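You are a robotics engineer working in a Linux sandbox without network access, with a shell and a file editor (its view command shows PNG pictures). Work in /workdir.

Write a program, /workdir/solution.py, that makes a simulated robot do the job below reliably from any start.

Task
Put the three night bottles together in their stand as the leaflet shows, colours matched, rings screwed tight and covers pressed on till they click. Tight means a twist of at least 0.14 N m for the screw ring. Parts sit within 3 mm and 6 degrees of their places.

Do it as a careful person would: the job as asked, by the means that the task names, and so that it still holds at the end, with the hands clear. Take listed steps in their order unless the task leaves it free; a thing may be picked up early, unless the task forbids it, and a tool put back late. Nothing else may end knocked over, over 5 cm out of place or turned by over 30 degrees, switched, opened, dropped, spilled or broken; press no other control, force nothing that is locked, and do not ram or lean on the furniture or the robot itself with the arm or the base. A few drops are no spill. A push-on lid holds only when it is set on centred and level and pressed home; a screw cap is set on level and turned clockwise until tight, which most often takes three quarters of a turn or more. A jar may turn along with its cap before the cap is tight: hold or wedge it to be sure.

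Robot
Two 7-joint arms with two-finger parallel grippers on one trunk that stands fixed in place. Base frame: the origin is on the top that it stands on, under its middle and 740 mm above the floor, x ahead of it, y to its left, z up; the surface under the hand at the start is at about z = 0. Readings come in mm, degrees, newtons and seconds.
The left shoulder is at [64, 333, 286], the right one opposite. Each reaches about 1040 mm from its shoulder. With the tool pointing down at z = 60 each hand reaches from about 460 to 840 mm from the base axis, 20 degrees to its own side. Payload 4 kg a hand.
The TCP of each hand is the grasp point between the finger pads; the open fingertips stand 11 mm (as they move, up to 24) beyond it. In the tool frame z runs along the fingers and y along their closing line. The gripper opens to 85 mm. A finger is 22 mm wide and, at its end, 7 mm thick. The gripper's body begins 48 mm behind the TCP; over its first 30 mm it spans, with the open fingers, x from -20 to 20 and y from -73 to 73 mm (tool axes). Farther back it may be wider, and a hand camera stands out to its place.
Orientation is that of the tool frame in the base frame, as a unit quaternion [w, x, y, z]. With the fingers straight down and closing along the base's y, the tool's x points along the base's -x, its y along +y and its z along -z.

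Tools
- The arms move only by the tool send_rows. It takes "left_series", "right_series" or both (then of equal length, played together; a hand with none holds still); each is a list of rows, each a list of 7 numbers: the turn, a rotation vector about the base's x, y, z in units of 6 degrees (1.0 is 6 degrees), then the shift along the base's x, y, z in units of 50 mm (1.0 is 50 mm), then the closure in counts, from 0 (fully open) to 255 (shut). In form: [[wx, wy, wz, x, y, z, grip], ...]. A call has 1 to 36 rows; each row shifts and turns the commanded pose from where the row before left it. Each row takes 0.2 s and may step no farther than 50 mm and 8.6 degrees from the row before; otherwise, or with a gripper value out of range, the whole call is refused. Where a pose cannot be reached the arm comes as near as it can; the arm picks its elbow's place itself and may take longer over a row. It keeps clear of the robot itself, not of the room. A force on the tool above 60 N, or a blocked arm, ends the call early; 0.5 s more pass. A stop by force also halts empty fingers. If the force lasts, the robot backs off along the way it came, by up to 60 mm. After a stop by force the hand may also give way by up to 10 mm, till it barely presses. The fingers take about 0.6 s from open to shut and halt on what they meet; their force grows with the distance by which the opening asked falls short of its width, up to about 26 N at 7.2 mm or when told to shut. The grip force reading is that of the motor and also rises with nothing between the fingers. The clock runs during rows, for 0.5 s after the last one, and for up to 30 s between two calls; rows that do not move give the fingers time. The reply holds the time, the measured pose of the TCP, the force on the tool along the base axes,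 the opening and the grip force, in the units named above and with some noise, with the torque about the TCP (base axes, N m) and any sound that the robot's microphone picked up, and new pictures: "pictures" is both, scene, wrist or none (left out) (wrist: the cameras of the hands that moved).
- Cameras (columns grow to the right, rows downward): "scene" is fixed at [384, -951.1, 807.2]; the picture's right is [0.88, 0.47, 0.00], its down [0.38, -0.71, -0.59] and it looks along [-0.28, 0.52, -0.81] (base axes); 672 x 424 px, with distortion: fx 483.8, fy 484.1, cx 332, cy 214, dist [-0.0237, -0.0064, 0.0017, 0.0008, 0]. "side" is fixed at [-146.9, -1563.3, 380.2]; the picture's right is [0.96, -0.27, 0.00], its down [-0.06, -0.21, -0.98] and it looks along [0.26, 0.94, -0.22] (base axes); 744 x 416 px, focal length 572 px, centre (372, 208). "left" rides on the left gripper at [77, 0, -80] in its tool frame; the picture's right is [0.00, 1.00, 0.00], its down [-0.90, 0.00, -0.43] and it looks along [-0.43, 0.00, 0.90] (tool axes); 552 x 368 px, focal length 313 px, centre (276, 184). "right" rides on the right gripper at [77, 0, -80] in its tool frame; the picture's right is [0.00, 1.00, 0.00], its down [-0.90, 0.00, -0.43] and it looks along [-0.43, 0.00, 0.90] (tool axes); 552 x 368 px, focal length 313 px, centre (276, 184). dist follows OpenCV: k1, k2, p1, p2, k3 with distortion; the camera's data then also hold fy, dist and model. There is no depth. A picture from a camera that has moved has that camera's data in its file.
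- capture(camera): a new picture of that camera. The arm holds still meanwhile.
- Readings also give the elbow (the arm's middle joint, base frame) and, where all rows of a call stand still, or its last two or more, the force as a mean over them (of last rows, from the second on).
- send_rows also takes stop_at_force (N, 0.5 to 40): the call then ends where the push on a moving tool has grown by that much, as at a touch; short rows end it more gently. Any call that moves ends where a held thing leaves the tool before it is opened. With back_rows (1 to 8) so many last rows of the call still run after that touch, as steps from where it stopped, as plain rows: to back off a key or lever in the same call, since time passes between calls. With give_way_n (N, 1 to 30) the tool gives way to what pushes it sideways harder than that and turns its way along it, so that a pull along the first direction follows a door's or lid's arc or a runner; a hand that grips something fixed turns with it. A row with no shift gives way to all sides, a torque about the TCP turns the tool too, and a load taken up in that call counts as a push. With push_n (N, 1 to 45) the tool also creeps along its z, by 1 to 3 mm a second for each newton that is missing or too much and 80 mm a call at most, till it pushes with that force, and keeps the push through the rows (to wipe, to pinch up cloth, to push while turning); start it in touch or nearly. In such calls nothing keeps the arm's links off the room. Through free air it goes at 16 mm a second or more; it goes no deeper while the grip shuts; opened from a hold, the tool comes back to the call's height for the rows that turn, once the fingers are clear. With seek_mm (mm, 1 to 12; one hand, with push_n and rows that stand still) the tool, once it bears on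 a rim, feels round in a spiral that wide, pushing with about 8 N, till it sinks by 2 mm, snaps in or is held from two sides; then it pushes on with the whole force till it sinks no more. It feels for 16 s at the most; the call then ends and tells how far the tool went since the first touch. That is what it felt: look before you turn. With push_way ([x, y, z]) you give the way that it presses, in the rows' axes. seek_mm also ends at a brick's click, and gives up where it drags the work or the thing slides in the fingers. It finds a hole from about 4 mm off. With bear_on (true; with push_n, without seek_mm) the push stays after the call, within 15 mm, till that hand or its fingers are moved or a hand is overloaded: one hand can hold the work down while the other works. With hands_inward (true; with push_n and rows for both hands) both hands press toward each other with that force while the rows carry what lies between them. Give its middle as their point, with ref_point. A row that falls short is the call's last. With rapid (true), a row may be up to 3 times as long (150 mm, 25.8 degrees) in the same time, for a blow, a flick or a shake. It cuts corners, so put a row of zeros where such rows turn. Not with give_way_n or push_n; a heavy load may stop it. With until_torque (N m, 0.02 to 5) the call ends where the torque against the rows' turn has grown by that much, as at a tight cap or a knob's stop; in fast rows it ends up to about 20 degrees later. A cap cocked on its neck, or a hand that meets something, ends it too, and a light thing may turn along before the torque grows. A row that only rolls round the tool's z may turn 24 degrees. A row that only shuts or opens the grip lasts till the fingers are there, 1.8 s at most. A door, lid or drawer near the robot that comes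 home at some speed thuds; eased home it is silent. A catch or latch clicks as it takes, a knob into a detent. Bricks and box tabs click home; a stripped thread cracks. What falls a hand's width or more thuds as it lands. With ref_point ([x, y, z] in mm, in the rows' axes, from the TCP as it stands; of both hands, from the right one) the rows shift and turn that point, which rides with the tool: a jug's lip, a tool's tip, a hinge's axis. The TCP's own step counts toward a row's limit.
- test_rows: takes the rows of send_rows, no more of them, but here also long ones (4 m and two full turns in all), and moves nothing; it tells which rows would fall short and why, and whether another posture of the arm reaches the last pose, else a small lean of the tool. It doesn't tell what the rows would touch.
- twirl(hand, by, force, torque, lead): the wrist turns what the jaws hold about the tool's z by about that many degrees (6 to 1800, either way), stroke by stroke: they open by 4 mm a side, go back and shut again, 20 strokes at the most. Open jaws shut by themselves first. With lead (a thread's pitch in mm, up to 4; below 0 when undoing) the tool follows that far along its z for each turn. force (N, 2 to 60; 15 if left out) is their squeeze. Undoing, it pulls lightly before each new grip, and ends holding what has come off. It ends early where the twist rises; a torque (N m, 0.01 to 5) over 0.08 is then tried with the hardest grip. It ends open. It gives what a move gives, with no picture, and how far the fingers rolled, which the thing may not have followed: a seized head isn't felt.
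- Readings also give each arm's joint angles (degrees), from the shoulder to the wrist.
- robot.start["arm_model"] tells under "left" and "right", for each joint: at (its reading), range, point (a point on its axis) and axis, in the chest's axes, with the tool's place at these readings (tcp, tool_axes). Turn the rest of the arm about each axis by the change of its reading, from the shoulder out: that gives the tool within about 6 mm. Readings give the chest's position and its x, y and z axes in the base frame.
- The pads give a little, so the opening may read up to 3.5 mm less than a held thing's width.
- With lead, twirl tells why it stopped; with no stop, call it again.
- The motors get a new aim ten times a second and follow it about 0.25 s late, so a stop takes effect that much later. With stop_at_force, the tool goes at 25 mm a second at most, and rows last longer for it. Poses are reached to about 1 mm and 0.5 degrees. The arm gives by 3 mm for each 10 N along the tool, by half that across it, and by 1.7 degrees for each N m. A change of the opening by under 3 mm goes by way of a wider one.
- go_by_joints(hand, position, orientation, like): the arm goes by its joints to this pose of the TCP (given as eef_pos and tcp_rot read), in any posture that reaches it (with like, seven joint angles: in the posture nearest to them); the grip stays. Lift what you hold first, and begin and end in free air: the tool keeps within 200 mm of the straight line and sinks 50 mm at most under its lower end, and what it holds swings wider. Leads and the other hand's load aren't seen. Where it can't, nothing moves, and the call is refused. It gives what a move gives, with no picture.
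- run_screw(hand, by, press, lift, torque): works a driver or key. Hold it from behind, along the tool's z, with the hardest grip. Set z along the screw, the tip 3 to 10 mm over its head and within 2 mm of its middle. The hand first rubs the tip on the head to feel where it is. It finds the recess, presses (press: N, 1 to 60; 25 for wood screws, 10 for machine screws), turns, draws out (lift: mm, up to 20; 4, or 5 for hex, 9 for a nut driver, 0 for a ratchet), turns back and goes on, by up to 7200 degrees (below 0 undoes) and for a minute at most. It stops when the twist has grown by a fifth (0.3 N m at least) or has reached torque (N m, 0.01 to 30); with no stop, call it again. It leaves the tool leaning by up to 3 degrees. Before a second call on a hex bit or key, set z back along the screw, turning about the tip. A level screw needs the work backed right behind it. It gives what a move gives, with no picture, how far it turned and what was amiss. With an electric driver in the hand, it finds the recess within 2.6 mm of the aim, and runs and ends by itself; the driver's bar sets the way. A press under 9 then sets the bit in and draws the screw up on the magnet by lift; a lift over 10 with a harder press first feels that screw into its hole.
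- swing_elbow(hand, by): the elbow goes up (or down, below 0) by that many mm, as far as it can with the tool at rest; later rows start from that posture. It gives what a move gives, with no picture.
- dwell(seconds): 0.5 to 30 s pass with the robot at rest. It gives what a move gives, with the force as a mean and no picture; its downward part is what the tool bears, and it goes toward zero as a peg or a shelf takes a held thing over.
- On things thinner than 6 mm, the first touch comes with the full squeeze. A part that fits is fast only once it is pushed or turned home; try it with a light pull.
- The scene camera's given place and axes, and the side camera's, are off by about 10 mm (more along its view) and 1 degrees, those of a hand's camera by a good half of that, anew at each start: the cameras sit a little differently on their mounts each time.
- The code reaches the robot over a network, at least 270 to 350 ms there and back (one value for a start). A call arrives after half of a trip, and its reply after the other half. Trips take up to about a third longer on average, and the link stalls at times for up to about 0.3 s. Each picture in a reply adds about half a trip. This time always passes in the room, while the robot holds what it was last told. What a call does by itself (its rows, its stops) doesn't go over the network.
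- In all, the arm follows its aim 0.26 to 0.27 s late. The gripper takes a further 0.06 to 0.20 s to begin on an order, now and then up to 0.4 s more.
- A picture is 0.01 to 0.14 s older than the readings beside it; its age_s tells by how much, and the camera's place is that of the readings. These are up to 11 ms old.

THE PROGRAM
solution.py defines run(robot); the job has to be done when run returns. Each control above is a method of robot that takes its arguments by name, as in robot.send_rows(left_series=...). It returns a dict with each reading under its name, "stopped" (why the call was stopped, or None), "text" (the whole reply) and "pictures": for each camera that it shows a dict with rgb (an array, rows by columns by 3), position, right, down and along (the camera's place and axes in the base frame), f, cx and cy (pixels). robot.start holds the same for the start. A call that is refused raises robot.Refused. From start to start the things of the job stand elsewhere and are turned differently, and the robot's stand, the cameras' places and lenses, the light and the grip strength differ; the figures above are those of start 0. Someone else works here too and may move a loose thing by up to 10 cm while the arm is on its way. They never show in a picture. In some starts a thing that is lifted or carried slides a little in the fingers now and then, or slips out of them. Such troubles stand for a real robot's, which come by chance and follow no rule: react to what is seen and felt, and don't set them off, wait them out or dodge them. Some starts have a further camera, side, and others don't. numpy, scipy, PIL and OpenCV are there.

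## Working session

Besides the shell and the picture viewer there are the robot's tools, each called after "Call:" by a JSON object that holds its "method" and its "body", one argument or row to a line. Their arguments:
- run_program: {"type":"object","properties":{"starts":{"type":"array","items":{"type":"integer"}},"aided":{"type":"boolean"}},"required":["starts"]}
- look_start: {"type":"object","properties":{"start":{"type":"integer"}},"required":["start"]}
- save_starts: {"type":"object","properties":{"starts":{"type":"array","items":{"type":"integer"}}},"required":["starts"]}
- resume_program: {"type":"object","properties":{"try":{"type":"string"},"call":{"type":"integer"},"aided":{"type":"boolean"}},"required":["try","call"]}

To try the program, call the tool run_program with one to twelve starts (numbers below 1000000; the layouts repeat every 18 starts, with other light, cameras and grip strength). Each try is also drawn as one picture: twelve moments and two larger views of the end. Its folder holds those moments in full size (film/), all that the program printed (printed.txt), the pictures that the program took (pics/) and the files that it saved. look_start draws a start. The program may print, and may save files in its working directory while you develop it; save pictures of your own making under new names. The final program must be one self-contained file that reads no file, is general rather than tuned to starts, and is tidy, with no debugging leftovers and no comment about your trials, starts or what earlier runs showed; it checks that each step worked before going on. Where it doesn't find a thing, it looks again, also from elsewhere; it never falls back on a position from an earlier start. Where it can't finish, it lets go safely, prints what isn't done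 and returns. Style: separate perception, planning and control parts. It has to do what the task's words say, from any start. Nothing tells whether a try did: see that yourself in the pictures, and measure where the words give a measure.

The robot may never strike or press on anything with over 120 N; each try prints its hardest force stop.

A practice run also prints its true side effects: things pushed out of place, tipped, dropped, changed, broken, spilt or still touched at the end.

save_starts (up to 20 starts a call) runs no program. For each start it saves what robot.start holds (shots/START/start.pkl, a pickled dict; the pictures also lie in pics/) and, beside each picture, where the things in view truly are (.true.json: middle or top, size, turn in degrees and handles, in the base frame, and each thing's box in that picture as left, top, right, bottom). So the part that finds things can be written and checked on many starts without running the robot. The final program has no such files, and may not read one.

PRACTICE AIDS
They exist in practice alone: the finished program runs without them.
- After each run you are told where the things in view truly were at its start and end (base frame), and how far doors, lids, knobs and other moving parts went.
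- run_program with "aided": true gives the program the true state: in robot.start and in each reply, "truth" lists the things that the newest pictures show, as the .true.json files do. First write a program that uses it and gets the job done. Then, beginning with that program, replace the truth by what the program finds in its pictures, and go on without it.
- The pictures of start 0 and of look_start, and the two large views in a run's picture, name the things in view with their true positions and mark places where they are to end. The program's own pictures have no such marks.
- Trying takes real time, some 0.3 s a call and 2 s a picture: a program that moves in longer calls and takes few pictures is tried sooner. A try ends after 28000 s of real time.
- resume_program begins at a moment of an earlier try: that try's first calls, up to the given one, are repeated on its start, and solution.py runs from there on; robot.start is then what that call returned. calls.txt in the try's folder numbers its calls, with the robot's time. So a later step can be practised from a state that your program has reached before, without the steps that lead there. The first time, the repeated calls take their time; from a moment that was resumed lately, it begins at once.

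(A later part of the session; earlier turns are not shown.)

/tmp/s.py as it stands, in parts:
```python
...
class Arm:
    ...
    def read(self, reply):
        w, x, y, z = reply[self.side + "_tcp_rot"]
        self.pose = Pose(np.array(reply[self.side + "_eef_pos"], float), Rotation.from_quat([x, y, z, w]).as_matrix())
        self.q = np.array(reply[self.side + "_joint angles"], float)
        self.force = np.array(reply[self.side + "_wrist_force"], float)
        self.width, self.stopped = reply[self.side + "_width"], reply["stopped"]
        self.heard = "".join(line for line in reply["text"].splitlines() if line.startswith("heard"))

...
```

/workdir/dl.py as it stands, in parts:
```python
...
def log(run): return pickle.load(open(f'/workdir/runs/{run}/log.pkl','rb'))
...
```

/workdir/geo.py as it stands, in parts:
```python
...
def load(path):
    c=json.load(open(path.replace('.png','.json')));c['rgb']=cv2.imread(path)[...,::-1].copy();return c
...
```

```bash
cd /workdir && cat src/c_see.py
```

```text
# ======================================================================================
# Perception: cameras and pictures
# ======================================================================================

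GREEN_SIGN = {"yellow": 1, "teal": 1, "red": -1, "purple": -1}
DIRECTIONS = 8
ALL_HEIGHTS = (-np.inf, np.inf)


class Eye:
    """A hand camera: how it sits on the hand, the mix of its channels that cancels grey and wood,
    and how warm and bright white looks to it."""

    def __init__(self, picture, tool):
        self.mount = tool.inner(self.stated_pose(picture))
        self.shift, self.twist = np.zeros(3), np.eye(3)
        self.green = np.array([-0.357, 0.812, -0.462])
        self.white_warmth, self.white_brightness = 0.0, 700.0
        self.balance(picture)

    @staticmethod
    def stated_pose(picture):
        u, _, v = np.linalg.svd(np.column_stack([picture["right"], picture["down"], picture["along"]]))
        return Pose(np.array(picture["position"], float), u @ v)

    def balance(self, picture):
        pixels = cv2.resize(np.asarray(picture["rgb"]), None, fx=0.25, fy=0.25, interpolation=cv2.INTER_AREA)
        pixels = pixels.reshape(-1, 3).astype(float)
        pixels = pixels[(pixels.max(axis=1) > 50) & (pixels.max(axis=1) < 245)]
        pixels /= pixels.sum(axis=1, keepdims=True)
        for width in (0.02, 0.015, 0.01, 0.01, 0.01):
            weights = np.exp(-(pixels @ self.green / width) ** 2)
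            scatter = (pixels * weights[:, None]).T @ pixels + 0.2 * (np.eye(3) - np.outer(self.green, self.green))
            green = np.linalg.eigh(scatter)[1][:, 0]
            self.green = green * np.sign(green[1])

    def take_white(self, view, points):
        x, y = np.rint(view.project(points[view.shows(points)])).astype(int).T
        self.white_warmth, self.white_brightness = np.median(view.warmth[y, x]), np.median(view.brightness[y, x])


class View:
    """One picture of a hand camera; `held` is the part in the fingers, once it has been measured."""

    def __init__(self, picture, eye, width):
        self.eye, self.width, self.stated, self.held = eye, width, Eye.stated_pose(picture), None
        R = self.stated.R @ eye.mount.R.T
        self.tool = Pose(self.stated.p - R @ eye.mount.p, R)
        self.focal = np.array([picture["f"], picture.get("fy", picture["f"])], float)
        self.centre = np.array([picture["cx"], picture["cy"]], float) - 0.5
        self.distortion = np.array(picture.get("dist", np.zeros(5)), float)
        self.rgb = cv2.GaussianBlur(np.asarray(picture["rgb"], np.float32), (0, 0), 0.7)
        self.size = np.array(self.rgb.shape[1::-1])
        self.green = cv2.GaussianBlur(self.rgb @ eye.green.astype(np.float32), (0, 0), 0.5)
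        self.brightness = self.rgb.sum(axis=2) + 25
        self.warmth = (self.rgb[..., 0] - self.rgb[..., 2]) / self.brightness

    @property
    def camera(self):
        return self.stated.outer(Pose(self.eye.shift, self.eye.twist))

    def project(self, points):
        local = self.camera.to_local(points)
        depth = np.maximum(local[..., 2], 1.0)
        x, y = np.clip(local[..., 0] / depth, -1.6, 1.6), np.clip(local[..., 1] / depth, -1.6, 1.6)
        k1, k2, p1, p2, k3 = self.distortion
        r2 = x * x + y * y
        scale = 1 + r2 * (k1 + r2 * (k2 + r2 * k3))
        bent = [x * scale + 2 * p1 * x * y + p2 * (r2 + 2 * x * x), y * scale + p1 * (r2 + 2 * y * y) + 2 * p2 * x * y]
        return np.stack(bent, axis=-1) * self.focal + self.centre

    def on_level(self, pixels, z):
        """The points at height z that these pixels show."""
        flat = cv2.undistortPoints(((pixels - self.centre) / self.focal).reshape(-1, 1, 2), np.eye(3), self.distortion)
        rays = np.column_stack([flat[:, 0], np.ones(len(flat))]) @ self.camera.R.T
        return self.camera.p + rays * ((z - self.camera.p[2]) / np.minimum(rays[:, 2], -1e-3))[:, None]

    def shows(self, points, border=3):
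        """Which points are in the picture and not behind the fingers."""
        pixels = self.project(points)
        seen = np.all((pixels > border) & (pixels < self.size - 1 - border), axis=-1)
        origin, tip, half = self.tool.to_local(self.camera.p), finger_reach(self.width), self.width / 2
        rays = self.tool.to_local(points) - origin
        rays[np.abs(rays) < 1e-6] = 1e-6
        for low, high in (((-12, half + 0.3, tip - 38), (12, half + 9, tip + 1)),
                          ((-15, half + 6, -60), (15, half + 22, tip - 16)),
                          ((-21, half + 2, -75), (21, 76, tip - 33))):
            for side in (1, -1):
                a, b = (np.multiply(low, (1, side, 1)) - origin) / rays, (np.multiply(high, (1, side, 1)) - origin) / rays
                enter, leave = np.minimum(a, b).max(axis=-1), np.maximum(a, b).min(axis=-1)
                seen &= ~((enter < leave) & (enter < 1) & (leave > 0))
        return seen

    def mask(self, colour, known=(), thin=False):
        """The pixels that have a colour, less those where known parts of that colour are.

        With `thin`, local contrast is raised first, for lines that the lens has washed out.
        """
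        warmth, green = self.warmth - self.eye.white_warmth, self.green / self.brightness
        if thin:
            warmth, green = (3.5 * layer - 2.5 * cv2.blur(layer, (9, 9)) for layer in (warmth, green))
        plain = (np.abs(green) < 0.02) & (self.brightness > 0.3 * self.eye.white_brightness)
        mask = {"yellow": (green > 0.022 + 0.05 * warmth) & (warmth > 0.04),
                "teal": (green > 0.028) & (warmth < -0.05),
                "red": (green < -0.028) & (warmth > 0.03),
                "purple": (green < -0.032) & (warmth <= 0.03),
                "white": plain & (warmth > -0.018) & (warmth < 0.065),
                "wood": plain & (warmth > 0.09)}[colour].astype(np.uint8)
        for part in known:
            if part.colour == colour or (colour == "white" and part.shape is BOTTLE):
                hull = cv2.convexHull(np.rint(self.project(part.skin)).astype(np.int32))
                cv2.polylines(cv2.fillConvexPoly(mask, hull, 0), [hull], True, 0, 5)
        return mask

    @cached_property
    def edge_maps(self):
        """Edge strength near each pixel by direction: plain edges first, then those of green against magenta."""
        dx, dy = (cv2.Sobel(np.dstack([self.rgb, self.green]), -1, *order) / 8 for order in ((1, 0), (0, 1)))
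        plain, signed = [], []
        for angle in np.arange(DIRECTIONS) * np.pi / DIRECTIONS:
            slope = np.float32(np.cos(angle)) * dx + np.float32(np.sin(angle)) * dy
            plain.append(plain_strength(slope[..., :3]))
            signed.append(slope[..., 3])
        maps = plain + [colour_strength(-s) for s in signed] + [colour_strength(s) for s in signed]
        return np.stack([cv2.blur(cv2.dilate((255 * m).astype(np.uint8), np.ones((3, 3))), (3, 3)) for m in maps])


def plain_strength(slope):
    size = np.sum(slope * slope, axis=-1)
    return size / (size + 7.0 ** 2)


def colour_strength(slope):
    size = np.maximum(slope, 0) ** 2
    return size / (size + 2.2 ** 2)


# ======================================================================================
# Perception: fitting shapes to edges
# ======================================================================================

@dataclass
class Contour:
    """Points on the edges of a thing as a view should show them."""
    points: np.ndarray   # in the base frame
    pixels: np.ndarray
    normals: np.ndarray  # across the edge in the picture, outward
    pulls: np.ndarray    # pixels along the normal for each mm that the point moves
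    signs: np.ndarray    # the sign of the green channel inside the edge; 0 for a plain edge

    def __len__(self):
        return len(self.points)


def edges_of(shape, eye, spacing):
    """The edges of a shape seen from `eye`, all in its own frame: points, outward directions, and
    which of them part the shape's colour from what lies behind it."""
    distance, bearing = max(np.hypot(eye[0], eye[1]), 1e-6), np.arctan2(eye[1], eye[0])
    rows = []
    for i, ((r, z), side, normal) in enumerate(zip(shape.section, shape.sides, shape.normals)):
        banded = shape.band is not None and i == shape.band[0]
        if abs(normal[0]) > 1e-6 and r + side[0] / 2 > 0.1:
            cosine = (r - normal[1] * (eye[2] - z) / normal[0]) / distance
            if abs(cosine) < 1 and normal[0] > 0:
                count = int(np.ceil(np.hypot(*side) * distance / np.linalg.norm(eye) / spacing))
                along = np.repeat((np.arange(count) + 0.5) / count, 2)
                angles = np.tile([1.0, -1.0], count) * np.arccos(cosine)
                rows.append(np.column_stack([r + along * side[0], z + along * side[1], angles, np.tile(
                    [*normal, side[0], 0, side[1], banded, 0], (2 * count, 1))]))
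        if r < 0.1:
            continue
        count = int(np.ceil(2 * np.pi * r / spacing))
        angles = (np.arange(count) + 0.5) * 2 * np.pi / count
        before = shape.normals[i - 1]
        faces = [n[0] * (distance * np.cos(angles) - r) + n[1] * (eye[2] - z) > 0 for n in (before, normal)]
        painted = shape.band is not None and i in shape.band
        if painted:
            keep, outward = faces[0], (0, -1 if banded else 1)
        elif i in shape.creases:
            keep, outward = faces[0] | faces[1], before + normal
        elif before[0] * normal[1] - before[1] * normal[0] > 0:
            keep, outward = faces[0] ^ faces[1], before + normal
        else:
            continue
        rows.append(np.column_stack([np.tile([r, z], (count, 1)), angles, np.tile([*outward, 0, 1, 0, painted], (count, 1)),
                                     faces[0] & faces[1]])[keep])
    r, z, angles, out_r, out_z, run_r, run_round, run_z, painted, inner = np.vstack(rows).T
    radial = np.column_stack([np.cos(angles + bearing), np.sin(angles + bearing), np.zeros(len(r))])
    points = r[:, None] * radial + z[:, None] * UP
    sight = unit(eye - points)
    tangents = run_r[:, None] * radial + run_round[:, None] * np.cross(UP, radial) + run_z[:, None] * UP
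    across = unit(np.cross(tangents, sight))
    across *= np.sign(np.sum(across * (out_r[:, None] * radial + out_z[:, None] * UP), axis=1))[:, None]
    steps = np.arange(1.0, np.hypot(2 * shape.radius, shape.height), 1.5)[:, None, None]
    visible = ~shape.contains(points + steps * sight).any(axis=0)
    if shape.band is None:
        painted = ~shape.contains(points - steps * sight).any(axis=0) & (inner == 0)
    return points[visible], across[visible], painted.astype(bool)[visible]


def contour_of(thing, view, heights=ALL_HEIGHTS):
    """The contour of a part or of the stand in a view, as far as it lies between two heights."""
    camera, found = view.camera, []
    for part in thing.pieces():
        spacing = 3.0 * max(np.linalg.norm(part.middle - camera.p), 60) / view.focal[0]
        points, across, painted = edges_of(part.shape, part.pose.to_local(camera.p), spacing)
        found.append((part.pose.to_base(points), across @ part.pose.R.T, painted * GREEN_SIGN.get(part.colour, 0)))
    points, across, signs = (np.concatenate(column) for column in zip(*found))
    keep = view.shows(points) & (points[:, 2] > heights[0]) & (points[:, 2] < heights[1])
    if view.held is not None:
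        keep &= ~view.held.hides(points, camera.p)
    points, across, signs = points[keep], across[keep], signs[keep]
    pixels = view.project(points)
    tangents = unit(view.project(points + 0.1 * unit(np.cross(across, points - camera.p))) - pixels)
    step = (view.project(points + 0.1 * across) - pixels) / 0.1
    step -= tangents * np.sum(step * tangents, axis=1, keepdims=True)
    return Contour(points, pixels, unit(step), across * np.linalg.norm(step, axis=1, keepdims=True), signs)


def measure(contour, view, reach):
    """For each point of a contour: how many pixels out its edge lies, and how clear that edge is."""
    offsets = np.arange(-2 * reach - 1.5, 2 * reach + 1.6, 0.5)
    at = (contour.pixels[:, None] + offsets[:, None] * contour.normals[:, None]).astype(np.float32)
    rgb, green = (cv2.remap(image, at[..., 0], at[..., 1], cv2.INTER_LINEAR, borderMode=cv2.BORDER_REPLICATE)
                  for image in (view.rgb, view.green))
    plain, coloured = rgb[:, 2:] - rgb[:, :-2], (green[:, :-2] - green[:, 2:]) * contour.signs[:, None]
    is_plain = contour.signs[:, None] == 0
    slope = np.where(is_plain, np.linalg.norm(plain, axis=2), coloured)
    strength = np.where(is_plain, plain_strength(plain), colour_strength(coloured))[:, 1:-1]
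    before, here, after, offsets = slope[:, :-2], slope[:, 1:-1], slope[:, 2:], offsets[2:-2]
    merit = ((here >= before) & (here > after)) * strength * np.sqrt(np.abs(here)) * np.exp(-0.5 * (offsets / reach) ** 2)
    pick = np.arange(len(contour)), merit.argmax(axis=1)
    fine = 0.25 * (after[pick] - before[pick]) / np.maximum(2 * here[pick] - before[pick] - after[pick], 1e-6)
    return offsets[pick[1]] + np.clip(fine, -0.25, 0.25), strength[pick] * (merit[pick] > 0)


@dataclass
class Freedom:
    """How far a thing may be from where it is taken to be, as shifts along and turns about `axes`,
    and the heights between which it can be seen."""
    shift: tuple
    twist: tuple = (0, 0, 0)
    axes: np.ndarray = field(default_factory=lambda: np.eye(3))
    heights: tuple = ALL_HEIGHTS

    @property
    def spread(self):
        return np.array([*self.shift, *self.twist], float)


def levers(points, pulls, pivot, axes):
    """Pixels along the normals for each mm of shift and each degree of turn about the pivot."""
    return np.hstack([pulls @ axes, np.radians(np.cross(points - pivot, pulls)) @ axes])


def displace(thing, change, axes):
    pose = thing.pose.turned(axes @ change[3:], thing.middle)
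    thing.pose = Pose(pose.p + axes @ change[:3], pose.R)


def refine(things, views, freedoms, reaches=(3, 2, 1.3, 1, 1), calibrate=False):
    """Move the things, and with `calibrate` the camera on its mount, till their edges meet those in the views."""
    spread = np.concatenate([f.spread for f in freedoms] + [np.array([6, 6, 6, 1, 1, 1]) * calibrate])
    total, eye = np.zeros(len(spread)), views[0].eye
    for reach in reaches:
        blocks = []
        for (i, thing), view in product(enumerate(things), views):
            contour = contour_of(thing, view, freedoms[i].heights)
            if len(contour) < 6:
                continue
            offsets, clarity = measure(contour, view, reach)
            rows = np.zeros((len(contour), len(spread)))
            rows[:, 6 * i:6 * i + 6] = levers(contour.points, contour.pulls, thing.middle, freedoms[i].axes)
            rows[:, -6:] = -levers(contour.points, contour.pulls, view.camera.p, view.camera.R)
            blocks.append((rows * spread, offsets, clarity * np.where(contour.signs == 0, 0.5, 1.0)))
        if not blocks:
            return
        rows, offsets, clarity = (np.concatenate(column) for column in zip(*blocks))
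        step = np.zeros(len(spread))
        for scale in (reach, 0.7 * reach, 0.5 * reach):
            weights = clarity / (1 + ((offsets - rows @ step) / scale) ** 2) ** 2
            step = np.linalg.solve((rows.T * weights) @ rows + np.eye(len(spread)), rows.T @ (weights * offsets) - total)
        total += step
        change = (step * spread).reshape(-1, 6)
        for thing, freedom, part in zip(things, freedoms, change):
            displace(thing, part, freedom.axes)
        eye.shift, eye.twist = eye.shift + eye.twist @ change[-1, :3], eye.twist @ turn(change[-1, 3:])


def support(thing, views, heights=ALL_HEIGHTS):
    """The share of a thing's outline that the views confirm, from 0 to 1."""
    votes, count = 0.0, 0.0
    for view in views:
        contour = contour_of(thing, view, heights)
        if len(contour) >= 6:
            offsets, clarity = measure(contour, view, 1.0)
            weights = np.where(contour.signs == 0, 0.3 if contour.signs.any() else 1.0, 1.0)
            votes += np.sum(weights * clarity * np.exp(-(offsets / 1.2) ** 4))
            count += weights.sum()
    return votes / count if count > 6 else 0.0


def guesses(thing, view, freedom, count):
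    """The likeliest changes of a thing's pose within its freedom, by the edges in one view."""
    contour = contour_of(thing, view, freedom.heights)
    if len(contour) < 6:
        return []
    changes = (2 * qmc.Halton(6, scramble=False).random(4000) - 1) * freedom.spread
    changes[0] = 0
    every = slice(None, None, max(1, len(contour) // 100))
    points, pixels, normals, signs = (a[every] for a in (contour.points, contour.pixels, contour.normals, contour.signs))
    motions = [np.tile(axis, (len(points), 1)) for axis in freedom.axes.T]
    motions += [np.radians(np.cross(axis, points - thing.middle)) for axis in freedom.axes.T]
    flow = np.stack([view.project(points + motion) - pixels for motion in motions])
    at = np.clip(np.rint(pixels + np.tensordot(changes, flow, 1)).astype(int), 0, view.size - 1)
    inward = normals * np.where(signs == 0, 1, signs)[:, None]
    direction = np.rint(np.arctan2(inward[:, 1], inward[:, 0]) * DIRECTIONS / np.pi).astype(int)
    layer = np.where(signs == 0, direction % DIRECTIONS, DIRECTIONS + direction % (2 * DIRECTIONS))
    scores = view.edge_maps[layer, at[..., 1], at[..., 0]] @ np.where(signs == 0, 0.4, 1.0)
    best = []
    for _ in range(count):
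        i = scores.argmax()
        best.append(changes[i])
        scores[np.abs(at - at[i]).mean(axis=(1, 2)) < 2.0] = -1
    return best


def track(thing, views, freedom, tries=3):
    """Fit a thing near where it is taken to be; gives its best pose and that pose's support."""
    results = []
    for change in [np.zeros(6)] + guesses(thing, views[-1], freedom, tries):
        trial = copy(thing)
        displace(trial, change, freedom.axes)
        refine([trial], views, [freedom])
        results.append((trial.pose, support(trial, views, freedom.heights)))
    return max(results, key=lambda result: result[1])


def follow(thing, views, usual, utmost):
    """Fit a thing within its usual freedom, or within its utmost where that fits clearly better."""
    near, far = track(thing, views, usual, 1), track(thing, views, utmost, 4)
    return far if far[1] > near[1] + 0.05 else near
```

```bash
cd /workdir && cat src/c_tfind.py devrobot.py replay.py tr.sh dv.py dl.py
```

```text
# ======================================================================================
# Perception: finding things
# ======================================================================================

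def likeness(shape, middles, axes, view, mask, lowest=0.0):
    """How well a colour mask matches the shape, above `lowest` on its axis, in each of many poses."""
    if len(middles) > 600:
        return np.concatenate([likeness(shape, middles[i:i + 600], axes[i:i + 600], view, mask, lowest)
                               for i in range(0, len(middles), 600)])
    sight = unit(view.camera.p - middles)
    side = unit(np.cross(axes, sight + 1e-6))
    near = np.cross(side, axes)
    soft = cv2.blur(mask.astype(np.float32), (3, 3))

    def share(spots, toward):
        spots = np.column_stack([spots[:, :2], np.maximum(spots[:, 2], lowest - shape.height / 2)])
        at = np.rint(view.project(middles[:, None] + spots @ np.stack([toward, side, axes], axis=1))).astype(int)
        inside = np.all((at >= 0) & (at < view.size), axis=-1)
        at = np.clip(at, 0, view.size - 1)
        return (soft[at[..., 1], at[..., 0]] * inside).mean(axis=1)

    marks = shape.marks[shape.marks[:, 2] + shape.height / 2 > lowest - 1]
    return share(marks, near) - share(shape.blanks, near * np.sign(np.sum(sight * axes, axis=1, keepdims=True)))


def peaks(scores, points, spacing, least, most):
    """Indices of the best scores, with their points at least `spacing` apart."""
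    scores, found = scores.copy(), []
    while len(found) < most and scores.max() > least:
        found.append(scores.argmax())
        scores[np.linalg.norm(points - points[found[-1]], axis=1) < spacing] = -1
    return found


def showing(part, views):
    return [view for view in views if view.shows(part.skin).mean() > 0.8]


def credit(part, views, known=(), heights=ALL_HEIGHTS):
    """How sure the views make it that the part is there: by its edges and by its colour, from 0 to 1."""
    lowest = max(heights[0] - part.pose.p[2], 0.0)
    colour = [likeness(part.shape, part.middle[None], part.axis[None], view,
                       view.mask(part.colour, known, part.shape is WELL), lowest)[0] for view in views]
    return np.sqrt(support(part, views, heights) * max(np.mean(colour), 0.0)) if views else 0.0


def upright_parts(shape, colour, views, level, known=(), heights=ALL_HEIGHTS):
    """Parts of one kind that stand with their foot near a level, as (credit, part) pairs."""
    found, lowest = [], max(heights[0] - level, 0.0)
    painted = level + np.maximum(shape.marks[:, 2] + shape.height / 2, lowest).mean()
    for view in views:
        mask = view.mask(colour, known, shape is WELL)
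        size = shape.radius * view.focal[0] / max(view.camera.p[2] - painted, 80)
        stride = max(2, int(size / 10))
        busy = cv2.blur(mask.astype(np.float32), (2 * int(size) + 1,) * 2)[::stride, ::stride]
        pixels = np.argwhere((busy > 0.03) & (busy < 0.97))[:, ::-1] * stride
        if not len(pixels):
            continue
        middles = view.on_level(pixels, painted) + (level + shape.height / 2 - painted) * UP
        scores = likeness(shape, middles, np.tile(UP, (len(middles), 1)), view, mask, lowest)
        for i in peaks(scores, middles, shape.radius, 0.4, 5):
            part = Part(shape, colour, standing(at_height(middles[i], level)))
            if all(gap(part.middle, other.middle) > 8 for sure, other in found if sure > 0.6):
                part.pose = track(part, [view], Freedom((8, 8, 0), heights=heights), 2)[0]
                seen = showing(part, views)
                if len(seen) > 1:
                    refine([part], seen, [Freedom((3, 3, 2), heights=heights)])
                found.append((credit(part, seen, known, heights), part))
    return found


def find_stand(views):
    """The stand, by the three coloured rims of its wells; None where no view shows them."""
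    best, most = None, 0.0
    for view in views:
        rims = [[(sure, part) for sure, part in upright_parts(WELL, colour, [view], STAND_SIZE[2]) if sure > 0.3]
                for colour in COLOURS]
        for trio in product(*rims):
            for first, middle, last in permutations(part for _, part in trio):
                a, b, c = first.pose.p, middle.pose.p, last.pose.p
                sure = sum(sure for sure, _ in trio) - np.linalg.norm(view.project(b) / view.size - 0.5)
                if abs(gap(a, c) / 2 - WELL_SPACING) < 10 and gap((a + c) / 2, b) < 8 and sure > most:
                    pose = Pose((a + b + c) / 3, turn([0, 0, azimuth_of(c - a)]))
                    best, most = Stand((first.colour, middle.colour, last.colour), pose), sure
    return best


def calibrate(stand, views):
    """Find how the camera sits on the hand, from views of the stand from several sides; tells if it worked."""
    refine([stand], views, [Freedom((5, 5, 0), (0, 0, 2))], reaches=(8, 6, 4, 3, 2, 1.3, 1, 1), calibrate=True)
    top = stand.pose.to_base([(x, y, 0) for x in range(-120, 121, 8) for y in (-41, 41)])
    views[0].eye.take_white(views[0], top)
    return min(support(stand, [view]) for view in views) > 0.45


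def fallen_parts(shape, colour, views, known, allowed):
    """Likely poses of a part that may lie any way round, at places that `allowed` accepts; the best first."""
    masks = [cv2.morphologyEx(view.mask(colour, known), cv2.MORPH_OPEN, np.ones((3, 3))) for view in views]
    dice, seeds = np.random.default_rng(0), [np.zeros((0, 3))]
    for view, mask in zip(views, masks):
        pixels = np.argwhere(mask & (cv2.blur(mask.astype(np.float32), (61, 61)) < 0.9))[:, ::-1]
        if len(pixels) > 20:
            seeds.append(view.on_level(dice.choice(pixels, 4000), 10 + 150 * dice.random(4000) ** 3))
    seeds = np.vstack(seeds)
    seeds = seeds[allowed(seeds)]
    if not len(seeds):
        return []

    def rate(middles, axes):
        inside = np.array([view.shows(middles, 25) for view in views])
        scores = np.array([likeness(shape, middles, axes, view, mask) for view, mask in zip(views, masks)])
        above_ground = middles[:, 2] > shape.height / 2 * np.abs(axes[:, 2]) - 4
        return (scores * inside).sum(axis=0) / (inside.sum(axis=0) + 0.2) * above_ground * allowed(middles)

    axes = unit(dice.normal(size=seeds.shape))
    middles = seeds - axes * dice.choice(shape.marks[:, 2], (len(seeds), 1)) + dice.normal(0, shape.radius / 2, seeds.shape)
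    for spread, keep in ((6.0, 60), (4.0, 40), (2.5, 24), (1.5, 16), (1.0, 8)):
        best = peaks(rate(middles, axes), np.hstack([middles, 25 * axes]), 14, 0.15, keep)
        middles, axes = (np.repeat(values[best], 60, axis=0) for values in (middles, axes))
        if not best:
            return []
        jolt = spread * (np.arange(len(axes)) % 60 > 0)[:, None]
        middles = middles + jolt * dice.normal(size=axes.shape)
        axes = unit(axes + 0.035 * jolt * dice.normal(size=axes.shape))
    best = peaks(rate(middles, axes), np.hstack([middles, 25 * axes]), 14, 0.3, 8)
    return [Part(shape, colour, standing(middles[i] - shape.height / 2 * axes[i], axes[i])) for i in best]


def pin_down(guessed, views, known):
    """The best fit to close views that starts from any of these guesses or their reverse: (credit, part)."""
    results = [(0.0, None)]
    for guess, sign in product(guessed, (1, -1)):
        pivot = guess.middle + guess.shape.marks[:, 2].mean() * guess.axis
        part = Part(guess.shape, guess.colour, standing(pivot + sign * (guess.pose.p - pivot), sign * guess.axis))
        seen = showing(part, views)
        if len(seen) > 1:
            for _ in range(2):
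                part.pose = track(part, seen, Freedom((4, 4, 4), (12, 12, 0), part.pose.R), 1)[0]
            results.append((credit(part, seen, known), part))
    return max(results, key=lambda result: result[0])


def leaflet_edge(views, beyond):
    """The right and the left end of the lower edge of the white sheet that stands beyond x = `beyond`, or None."""
    points = []
    for view in views:
        sheet = cv2.morphologyEx(view.mask("white") & (view.brightness > 0.55 * view.eye.white_brightness),
                                 cv2.MORPH_OPEN, np.ones((5, 5)))
        count, labels, stats, _ = cv2.connectedComponentsWithStats(sheet)
        for label in np.flatnonzero(stats[1:, cv2.CC_STAT_AREA] > 1500) + 1:
            ground = view.on_level(np.argwhere(labels == label)[::3, ::-1], 0.0)
            if ground[:, 0].min() > beyond:
                points.append(ground[ground[:, 0] < ground[:, 0].min() + 200, :2])
    if not points:
        return None
    hull = cv2.approxPolyDP(cv2.convexHull(np.vstack(points).astype(np.float32)), 6.0, True)[:, 0]
    left, right = max(zip(hull, np.roll(hull, -1, axis=0)), key=lambda ends: ends[0][1] - ends[1][1])
    way, offsets = unit(left - right), np.vstack(points) - right
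    along = (offsets @ way)[offsets @ [way[1], -way[0]] < 25]
    return [at_height(right + end * way, 0.0) for end in (along.min(), along.max())]
"""Development wrapper: logs every call with its readings and truth."""
import cv2,pickle,time,numpy as np
class Logged:
    def __init__(s,robot):
        s._r=robot;s.start=robot.start;s.Refused=robot.Refused;s.log=[];s.tag='start';s.t0=time.time();s.last=robot.start
        s._keep('start',{},robot.start);s.f=open('trace.txt','w')
    def _keep(s,name,kw,r):
        d={k:v for k,v in r.items() if k!='pictures'}
        d['cams']={k:{a:(b if a!='rgb' else cv2.imencode('.png',np.asarray(b))[1]) for a,b in v.items()} for k,v in r.get('pictures',{}).items()}
        s.log.append(dict(n=len(s.log),name=name,kw=kw,reply=d,tag=s.tag,real=time.time()-s.t0));s.last=r
    def note(s,*a):
        print('   #',*a,file=s.f,flush=True)
    def __getattr__(s,name):
        def call(**kw):
            try:r=getattr(s._r,name)(**kw)
            except s.Refused as e:
                s.note('REFUSED',name,e);raise
            if name=='capture':r={**{k:v for k,v in s.last.items() if k not in('text','stopped')},**r}
            s._keep(name,kw,r)
            if name=='capture':
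                print(f"{len(s.log)-1} pic {s.tag}",file=s.f,flush=True);return r
            side=kw.get('hand') or kw.get('camera') or ('left' if 'left_series' in kw else 'right')
            if side not in('left','right'):side='right'
            opt={k:v for k,v in kw.items() if not k.endswith('series') and k not in('hand','position','orientation','like','camera','push_way')}
            ex=[l for l in r['text'].split('\n') if l and not l.startswith(('left_','right_','time:','chest','pictures','stopped in')) and 'joints allow' not in l]
            print(f"{len(s.log)-1} [{r['time']:.0f}s/{time.time()-s.t0:.0f}] {s.tag} {name[:4]} {opt or ''} p={r[side+'_eef_pos']} F={r[side+'_wrist_force']} w={r[side+'_width']} q3={r[side+'_joint angles'][2]} {(r['stopped'] or '')[:75]} {' | '.join(ex)[:300]}",file=s.f,flush=True)
            return r
        return call
    def save(s):
        pickle.dump(s.log,open('log.pkl','wb'))
"""Replays a logged try through the program that made it (or the present one) up to a call."""
import sys,pickle,cv2,numpy as np,glob,time
from dl import log
class Halt(BaseException):pass
class Replay:
    class Refused(Exception):pass
    def __init__(s,run,upto,quiet=True):
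        s.L=log(run);s.i=0;s.upto=upto;s.start=s._r(s.L[0]);s.last=s.start;s.tag='';s.log=[];s.t0=time.time();s.quiet=quiet
    def _r(s,e):
        r=dict(e['reply']);r['pictures']={k:{**v,'rgb':cv2.imdecode(v['rgb'],1)} for k,v in r['cams'].items()};return r
    def note(s,*a):
        if not s.quiet:print(s.i,*a)
    def save(s):pass
    def __getattr__(s,name):
        def call(**kw):
            s.i+=1
            if s.i>s.upto or s.i>=len(s.L):raise Halt
            assert s.L[s.i]['name']==name,(s.i,name,s.L[s.i]['name'])
            s.last=s._r(s.L[s.i]);return s.last
        return call
def replay(run,upto,own=True,quiet=True):
    G={'__name__':'sol'};import types;m=types.ModuleType('sol');sys.modules['sol']=m;G=m.__dict__
    exec(compile(open(f'/workdir/runs/{run}/solution.py' if own else '/workdir/solution.py').read(),'solution.py','exec'),G)
    try:G['run'](Replay(run,upto,quiet))
    except Halt:pass
    return G['_R'][-1],G
#!/bin/bash
# tr.sh run pattern before after : compact trace around the first match
n=$(grep -n -m${5:-1} -- "$2" runs/$1/trace.txt | tail -1 | cut -d: -f1)
sed -n "$((n-$3>0?n-$3:1)),$((n+$4))p" runs/$1/trace.txt | sed -e 's/stopped in row/STOP/; s/the force on the tool changed by as much as.*|\?/force/; s/ q3=[-0-9.]*//; s/{.stop_at_force.: \([0-9.]*\)}/sf\1/; s/\/[0-9]*\]/]/' | grep -v "${6:-^$}" | cut -c1-170
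"""Development helpers for perception on logged runs."""
import glob,os,time
from dl import *
from mont import mont
exec(compile(''.join(open(f).read() for f in sorted(glob.glob('/workdir/src/[a-d]*.py'))),'core','exec'))
np.set_printoptions(precision=2,suppress=True,linewidth=190,sign=' ')
FULL=['017_start%d'%s for s in(2,6,7,8,9,10,11,13,14,15,17)]+['015_start0'];SHORT=['016_start%d'%s for s in(1,3,4,5)]
SH={'night bottle':BOTTLE,'vent tube':VENT,'silicone teat':TEAT,'screw ring':RING,'teat cover':COVER}
qm=lambda q:Rotation.from_quat([*q[1:],q[0]]).as_matrix()
def side_of(run): return 'left' if int(run.split('start')[1])%18==7 else 'right'
def new_eye(run):
    e=log(run)[0];s=side_of(run);r=e['reply'];E=Eye(pic(e,s),Pose(np.array(r[s+'_eef_pos']),qm(r[s+'_tcp_rot'])));return E
def view_of(run,n,eye):
    e=log(run)[n];v=View(pic(e),eye,e['reply'][side_of(run)+'_width']);v.e=e;return v
def colour_at(part,v):
    if part.shape is VENT:return 'teal'
    if part.shape is TEAT:return 'white'
    best=[]
    for c in COLOURS:
        P=part.pose.to_base([[r*np.cos(a),r*np.sin(a),z] for a in np.arange(0,6.28,.3) for r,z in {'bottle':[(26,62)],'ring':[(19,20),(23,6)],'cover':[(15,40),(20,25)],'well':[(33,0),(30,0),(36,0)]}[part.shape.name]])
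        u=np.clip(v.project(P).astype(int),0,v.size-1);best.append(v.mask(c)[u[:,1],u[:,0]].sum())
    return COLOURS[int(np.argmax(best))]
def truth_parts(v,name=None):
    out=[]
    for t in v.e['reply']['truth']:
        if t['name'] in SH and (name is None or name in SH[t['name']].name):
            sh=SH[t['name']];c=np.array(t['centre']);z=(c[2]-sh.height/2+(t['foot_top_z'][0]+t['foot_top_z'][1]-sh.height)/2)/2 if t['tilt']==0 else c[2]-sh.height/2
            if abs(z-4)<.9:z=4.
            p=Part(sh,'',standing([c[0],c[1],z]));p.colour=colour_at(p,v);p.t=t;out.append(p)
    return out
def truth_stand(v):
    t=[t for t in v.e['reply']['truth'] if 'stand' in t['name']]
    return Stand(COLOURS,Pose(np.array([*t[0]['centre'][:2],32.]),turn([0,0,t[0]['yaw']]))) if t else None
def overlay(v,things,crop=None,scale=3,floor=ALL_HEIGHTS,text=''):
    im=bgr(v.e);im=np.clip((im/255.)**.75*270,0,255).astype(np.uint8);im=cv2.resize(im,None,fx=scale,fy=scale,interpolation=cv2.INTER_CUBIC);allp=[]
    for t in things:
        c=contour_of(t,v,floor);allp.append(c.pixels)
        for p,s in zip(c.pixels,c.signs):cv2.circle(im,tuple(np.rint(((p+.5)*scale-.5)*16).astype(int)),14,(0,255,0) if s else (0,0,255),-1,cv2.LINE_AA,4)
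    if crop:
        P=np.vstack(allp);m=(P.min(0)+P.max(0))/2 if len(P) else v.size/2;m=np.clip(m,crop/2,v.size-crop/2);x,y=((m-crop/2)*scale).astype(int);im=im[y:y+int(crop*scale),x:x+int(crop*scale)].copy()
    cv2.putText(im,text,(3,14),0,.5,(0,255,255),1,cv2.LINE_AA)
    return im
def cal(run,verbose=False):
    f=f'/workdir/view/cal_{run}.pkl'
    if not os.path.exists(f) or verbose:
        E=new_eye(run);ns=[n for _,n in find(run,'survey')+find(run,'calib')]
        E.balance(pic(log(run)[ns[2]]));V=[view_of(run,n,E) for n in ns];S0=truth_stand(V[-1]);t0=time.time()
        S=find_stand(V[:3]);t1=time.time();p0=S.pose.p;ok=calibrate(S,V[2:])
        if verbose:print(run,ok,S.colours,'rough',p0-S0.pose.p,'err',S.pose.p-S0.pose.p,'shift',E.shift,round(t1-t0,1),round(E.white_warmth,3))
        pickle.dump((E.shift,E.twist,E.green,E.white_warmth,E.white_brightness,S.colours,S.pose.p,S.pose.R),open(f,'wb'))
    E=new_eye(run);E.shift,E.twist,E.green,E.white_warmth,E.white_brightness,cs,p,R=pickle.load(open(f,'rb'));return E,Stand(cs,Pose(p,R))
def nearest_part(v,name):
    P=truth_parts(v,name);return min(P,key=lambda p:gap(p.pose.p,v.tool.p)) if P else None
def cal2(run):
    """Eye and stand of a try made by the vision program."""
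    f=f'/workdir/view/cal_{run}.pkl';L=log(run);sd=side_of(run)
    ns=[n for _,n in find(run,'set_up') if sd in L[n]['reply']['cams']];r=L[ns[0]]['reply']
    E=Eye(pic(L[ns[0]]),Pose(np.array(r[sd+'_eef_pos']),qm(r[sd+'_tcp_rot'])))
    if not os.path.exists(f):
        V=[view_of(run,n,E) for n in ns[-4:]];S=find_stand(V[:1]);calibrate(S,V)
        pickle.dump((E.shift,E.twist,E.green,E.white_warmth,E.white_brightness,S.colours,S.pose.p,S.pose.R),open(f,'wb'))
    E.shift,E.twist,E.green,E.white_warmth,E.white_brightness,cs,p,R=pickle.load(open(f,'rb'));return E,Stand(cs,Pose(p,R))
import pickle,cv2,numpy as np,functools
@functools.lru_cache(40)
def log(run): return pickle.load(open(f'/workdir/runs/{run}/log.pkl','rb'))
def pic(e,cam=None):
    cams=e['reply']['cams'];c=dict(cams[cam] if cam else next(iter(cams.values())));c['rgb']=cv2.imdecode(c['rgb'],1);return c
def bgr(e,cam=None): return pic(e,cam)['rgb'][...,::-1].copy()
def sheet(items,cols=4,scale=.8,out='view/a.png'):
    from mont import mont
    ims=[bgr(log(r)[n]) for r,n in items];cv2.imwrite(out,mont(ims,cols,scale,[f"{r[-7:]} {n} {log(r)[n]['tag']}" for r,n in items]))
def find(run,tag): return [(run,e['n']) for e in log(run) if e['tag']==tag and e['name']=='capture']
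```

```bash
cd /workdir && ls runs | tr '\n' ' ' | cut -c1-900; echo; python3 - <<'E'
import glob,re,collections,pickle
c=collections.Counter();ex={}
for f in glob.glob('runs/0[12]*/log.pkl'):
    if not re.search(r'0(17|18|19|20)_',f):continue
    for e in pickle.load(open(f,'rb')):
        if e['name'] in('capture','start'):continue
        for l in e['reply']['text'].split('\n'):
            if l and not l.startswith(('left_','right_','time:','chest','pictures')):
                k=re.sub(r'-?[\d.]+','#',l)[:330];c[k]+=1;ex.setdefault(k,(f[5:-8],e['n'],e['tag'],e['reply']['stopped'] is not None))
for k,v in c.most_common(45):print(v,ex[k],k)
E
```

```text
002_start16 003_start0 004_start0 005_start0 006_start0 007_start0 008_start0 009_start0 010_start0 011_start0 012_start0 013_start7 014_start0 015_start0 016_start1 016_start2 016_start3 016_start4 016_start5 016_start7 017_start10 017_start11 017_start12 017_start13 017_start14 017_start15 017_start17 017_start2 017_start6 017_start7 017_start8 017_start9 018_start0 018_start2 018_start7 019_start0 019_start7 020_start0 020_start1 020_start11 020_start13 020_start2 020_start5 020_start7 020_start8 

4210 ('017_start10', 2, 'start', False) right joints allow a turn about the tool's z of: [#, #]
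724 ('017_start10', 1, 'start', False) left joints allow a turn about the tool's z of: [#, #]
243 ('017_start10', 34, 'bottle near', True) stopped in row # (right hand): the force on the tool changed by as much as was asked; the commanded pose now lies on the row's line, as far along as the tool got
242 ('020_start7', 170, 'pick', True) stops so far: #
49 ('017_start10', 315, 'cover near', True) heard: snap
45 ('017_start10', 218, 'screw5', True) stopped in row # (right hand): the torque grew by the amount asked; the commanded pose is now the measured one
44 ('020_start7', 160, 'look_closely', False) left hand out of reach, approached as far as the arm can: row # (row #: the arm would meet the other arm; short by # mm and # degrees)
38 ('017_start7', 35, 'bottle near', True) stopped in row # (left hand): the force on the tool changed by as much as was asked; the commanded pose now lies on the row's line, as far along as the tool got
7 ('020_start7', 169, 'pick', False) left hand out of reach, approached as far as the arm can: row # (row #: joint # at its end (# is at the shoulder); short by # mm and # degrees)
6 ('017_start7', 217, 'screw5', True) stopped in row # (left hand): the torque grew by the amount asked; the commanded pose is now the measured one
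2 ('017_start2', 120, 'vent carry', True) heard: thud
2 ('017_start2', 120, 'vent carry', True) stopped (right hand): the held thing left the tool; the commanded pose is now the measured one
1 ('020_start7', 170, 'pick', True) stopped in row # (left hand): the arm was blocked (arm near the other arm); the commanded pose is now the measured one
1 ('017_start13', 215, 'back', True) stopped in row # (right hand): the held thing left the tool; the commanded pose is now the measured one
```

```bash
cd /workdir && python3 t_low.py ring runs/020_* 2>&1 | cut -c1-150 | head -40
```

```text
0_start0  T0,0,0/0 P8:0,0,1/0 C0,0,0/0 |  T0,0,0/0 P8:1,0,1/0 C0,0,0/0 |  T0,0,0/0 P8:0,0,1/0 C0,0,0/0 |
0_start1  T0,0,0/0 P8:0,0,1/0 C0,0,0/0 |  T-1,0,4/3 P8:-1,0,4/5 C-1,1,3/6 |  T-1,0,4/1  T0,0,0/0 P8:0,1,0/0 C0,0,0/0 |
0_start11  T0,-1,0/0 P8:0,0,1/0 C0,0,0/0 |  T0,0,1/0 P8:0,-1,1/0 C0,0,0/0 |  T-1,0,0/0 P8:0,0,1/0 C0,0,0/0 |
0_start13  T0,0,0/0 P8:0,0,1/0 C0,0,0/0 |  T0,0,0/0 P8:0,0,1/0 C0,0,0/0 |  T0,0,0/0 P8:0,0,1/0 C0,0,0/0 |
0_start2  T1,0,0/0 P8:0,0,1/0 C0,0,0/0 |  T-1,0,0/0 P8:0,0,1/0 C0,0,0/0 |  T0,-1,11/0  T0,1,4/0 P8:0,0,1/0 C0,0,0/0 |
0_start5  T0,-1,0/0 P8:0,0,1/0 C0,0,0/0 |  T-1,0,0/0 P8:0,0,1/0 C0,0,0/0 |  T0,1,0/1 P8:0,1,0/1 C0,0,0/0 |
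0_start7  T0,1,0/0 P8:0,0,1/0 C0,0,0/0 |  T0,0,0/0 P8:0,0,1/0 C0,0,0/0 |
0_start8  T0,0,0/0 P8:0,0,1/0 C0,0,0/0 |  T0,0,0/0 P8:0,0,1/0 C0,-1,0/0 |  T0,0,0/0 P8:0,0,1/0 C0,0,0/0 |
```

```bash
cd /workdir && python3 - <<'E'
from dl import *
L=log('017_start13')
for n in range(212,218):
    e=L[n];r=e['reply'];kw=e['kw'];rows=kw.get('right_series',[])
    print(n,e['tag'],e['name'],{k:v for k,v in kw.items() if 'series' not in k},len(rows),[round(x[6]) for x in rows][:6],r['right_eef_pos'],r['right_width'],(r['stopped'] or '')[:70])
L=log('020_start7')
for n in (160,169):print([l for l in L[n]['reply']['text'].split('\n') if 'reach' in l])
E
./tr.sh 020_start7 "^158 " 4 16
```

```text
212 back send_rows {} 1 [255] [173.4, -234.2, 145.5] 40.2 
213 screw4 send_rows {'push_n': 30, 'push_way': [0.0, 0.0, -1.0], 'until_torque': 0.35} 11 [255, 255, 255, 255, 255, 255] [174.8, -235.3, 144.0] 40.2 
214 back send_rows {} 13 [255, 81, 81, 81, 81, 81] [173.1, -234.2, 146.0] 57.9 
215 back send_rows {} 1 [255] [172.7, -233.7, 148.6] 29.0 stopped in row 1 (right hand): the held thing left the tool; the comma
216 screw5 send_rows {'push_n': 30, 'push_way': [0.0, 0.0, -1.0], 'until_torque': 0.35} 11 [255, 255, 255, 255, 255, 255] [175.7, -235.4, 148.4] 29.0 
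217 back send_rows {} 13 [255, 81, 81, 81, 81, 81] [174.7, -233.6, 150.5] 58.2 
['left hand out of reach, approached as far as the arm can: row 16 (row 16: the arm would meet the other arm; short by 39.0 mm and 0.0 degrees)']
['left hand out of reach, approached as far as the arm can: row 5 (row 5: joint 6 at its end (1 is at the shoulder); short by 9.0 mm and 0.0 degrees)']
   # measure_goal [160.3 153.4 115.8]
156 [370s] lower send sf4.0 p=[162.4, 151.7, 158.1] F=[0.9, -1.5, -0.9] w=29.0  
157 [372s] lower send sf4.0 p=[162.6, 152.0, 144.7] F=[1.0, 0.1, 0.8] w=29.0 STOP 4 (left hand): force
   # lower True dz=0.1
158 [374s] place send  p=[162.5, 150.7, 199.4] F=[-0.3, 0.0, -0.3] w=41.1  
159 pic confirm
   # follow sup=0.78 d=[0.9 0.3 0.5] turn=0.0
   # confirm err=[ 0.2 -0.2  0.3] tilt=0.0/0
   # ===== teat purple
   # plan_grasp direct=True low=3.2 az=-36 lean=25 slant=25
160 [380s] look_closely send  p=[104.5, -200.3, 256.9] F=[0.4, 0.5, 0.6] w=41.1  left hand out of reach, approached as far as the arm can: row 16 (row 16: the arm would m
161 [381s] look_closely send  p=[104.6, -200.2, 257.4] F=[0.5, 0.2, 0.8] w=41.1  left hand out of reach, approached as far as the arm can: row 1 (row 1: the arm would mee
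162 pic look_closely
163 [383s] look_closely send  p=[104.6, -200.2, 257.3] F=[1.2, -1.0, 0.0] w=41.1  left hand out of reach, approached as far as the arm can: row 1 (row 1: the arm would me
164 pic look_closely
   # pin_down 0.00 None
   # examine True teat err=[-0.7 -0.5 -0.5] tilt=0.0/0
165 [385s] pick send sf5.0 p=[104.5, -200.4, 256.2] F=[0.0, 0.3, 0.0] w=41.1  left hand out of reach, approached as far as the arm can: row 2 (row 2: the arm would meet t
166 [386s] pick send sf5.0 p=[104.4, -200.4, 256.3] F=[0.5, -0.4, -0.3] w=41.1  left hand out of reach, approached as far as the arm can: row 1 (row 1: the arm would meet
167 [387s] pick send sf5.0 p=[104.4, -200.4, 256.3] F=[0.0, 0.2, 0.2] w=41.1  left hand out of reach, approached as far as the arm can: row 1 (row 1: the arm would meet t
168 [388s] pick send  p=[104.4, -200.4, 256.3] F=[0.1, -0.6, -0.2] w=0.3  
```

```bash
cd /workdir && cat dp.py t_plan.py; grep -n "TROUBLE\|=====" runs/020_start7/trace.txt | cut -c1-150 | head -40
```

```text
"""Planner harness: benches from the saved truths."""
from dv import *
import json
def start_of(k):return pickle.load(open(f'/workdir/shots/{k}/start.pkl','rb'))
def things_of(k):
    T={}
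    for f in glob.glob(f'/workdir/shots/{k}/pics/*.true.json'):
        for t in json.load(open(f))['things']:T[t['name'],tuple(t['centre'])]=t
    return list(T.values())
def bench_of(k,leaflet=None):
    T=things_of(k);s=[t for t in T if 'stand' in t['name']][0]
    B=Bench(Stand(COLOURS,Pose(np.array([*s['centre'][:2],32.]),turn([0,0,s['yaw']]))));n={}
    for t in T:
        if t['name'] in SH:
            sh=SH[t['name']];i=n[sh]=n.get(sh,-1)+1;B.loose.append(Part(sh,OWN_COLOUR.get(sh,COLOURS[i]),standing([*t['centre'][:2],SUPPLY_LEVEL[sh]])))
    B.note_rack();B.leaflet=leaflet;return B
def arms_of(k):
    st=start_of(k);K=[Kinematics(st,s) for s in(('left','right') if k%18==7 else('right','left'))]
    y=1.7*K[1].shoulder[1];q=K[1].joints(Pose(np.array([300,y,330.]),tool_axes(K[1].outward([300,y]),8)))[0];return K,q
def why(P,pose,width,load=None):
    q,m=P.kinematics.joints(pose);S=arm_spheres(P.kinematics,q,width);d=P.obstacles.distances(S[:,:3])-S[:,3];i=d.argmin()
    return f"p={pose.p} az={pose.azimuth:.0f} lean={angle_between(-pose.R[:,2],UP):.0f} q={q.round()} margin={m:.0f} room={d[i]:.0f} at {S[i].round()}"
from dp import *
import sys
# nominal sequence through the planner in every layout
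for k in map(int,sys.argv[1:]):
    B=bench_of(k);K,q=arms_of(k);y=B.stand.middle[1]
    B.leaflet=[np.array([300.,y-420,0]),np.array([330.,y+40,0])]
    if len(B.loose)<15:print(k,'only',len(B.loose));continue
    cur=Pose(np.array([300,y+300,330.]),tool_axes(0,8));out=[];t0=time.time()
    near=lambda pt:[p for p in B.placed if gap(p.middle,pt)<15 and p.shape is not BOTTLE]
    PL=lambda but=():Planner(K[0],surroundings(B,K,q,but))
    for sh,c in product(STEPS,COLOURS):
        part=[p for p in B.loose if (p.shape,p.colour)==(sh,OWN_COLOUR.get(sh,c))][0];foot=B.foot_for(sh,c)
        g=PL([part,*near(foot)]).grasp(part,foot)
        if g is None or not g.direct:out.append(f'NOGRASP {sh.name}');break
        r1=PL().route(cur,g.back(55).raised(90),60);B.loose.remove(part);held=part.at(g.pose.inner(part.pose))
        pose,m=PL(near(foot)).placing(g.pose,part,foot,g.seat.opening)
        clear=max([foot[2]+sh.height]+[o.skin[:,2].max() for o in B.placed])+6-foot[2]
        r2=PL().route(g.pose.raised(15),pose.raised(clear),g.seat.width,held.skin)
        part.pose=standing(foot);B.stacks[c].append(part);cur=pose.raised(55);s=''
        if sh is RING:run=PL([part,*near(foot)]).stroke(part);s=f's{run[0]-run[-1]:.0f}'
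        out.append(f"{sh.name[0]}{angle_between(-g.pose.R[:,2],UP):.0f}/{m:.0f}/{r1 and round(r1[0].p[2])}/{r2 and round(r2[0].p[2])}{s}")
    print(k,*out,round(time.time()-t0))
33:   # ===== bottle yellow
62:   # ===== bottle red
91:   # ===== bottle purple
120:   # ===== vent yellow
148:   # ===== vent red
176:   # ===== vent purple
204:   # ===== teat yellow
236:   # ===== teat red
265:   # ===== teat purple
280:   # TROUBLE pick stopped in row 5 (left hand): the arm was blocked (arm near the other arm)
310:   # TROUBLE pick the fingers closed to 0 mm
340:   # TROUBLE pick the fingers closed to 0 mm
371:   # TROUBLE pick the fingers closed to 0 mm
404:   # TROUBLE pick the fingers closed to 0 mm
436:   # TROUBLE pick the fingers closed to 0 mm
467:   # TROUBLE pick the fingers closed to 0 mm
468:   # ===== ring yellow
538:   # ===== ring red
591:   # ===== cover yellow
620:   # ===== cover red
700:   # TROUBLE place it doesn't go down into its place
```

```bash
cd /workdir && python3 - <<'E'
import glob,re
import numpy as np
nt=0;n=0
for f in sorted(glob.glob('runs/020_*/trace.txt')):
    L=open(f).read().split('\n');cur=''
    for i,l in enumerate(L):
        if '=====' in l:cur=l[11:]
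        if l.startswith('   # lower'):
            j=i-1
            while ' lower send' not in L[j] or 'stop_at' not in L[j]:j-=1
            n+=1
            if 'stopped' not in L[j]:nt+=1;print(f[9:-10],cur,l[4:],re.search(r'F=\S+ \S+ \S+',L[j]).group())
        m=re.search(r'measure_held .*err=\[(.*)\]',l)
        if m:
            e=np.array(m.group(1).split(),float)
            if np.abs(e).max()>2.2:print('  ERR',f[9:-10],cur,L[i-2][:22],L[i-1][4:],l[l.index('err'):])
print(nt,n)
E
```

```text
  ERR start11 cover red 441 pic measure_held  follow sup=0.41 d=[  1.2   0.1 -14. ] turn=3.6 err=[  2.8   1.3 -13.8] tilt=3.4/1
0 128
```

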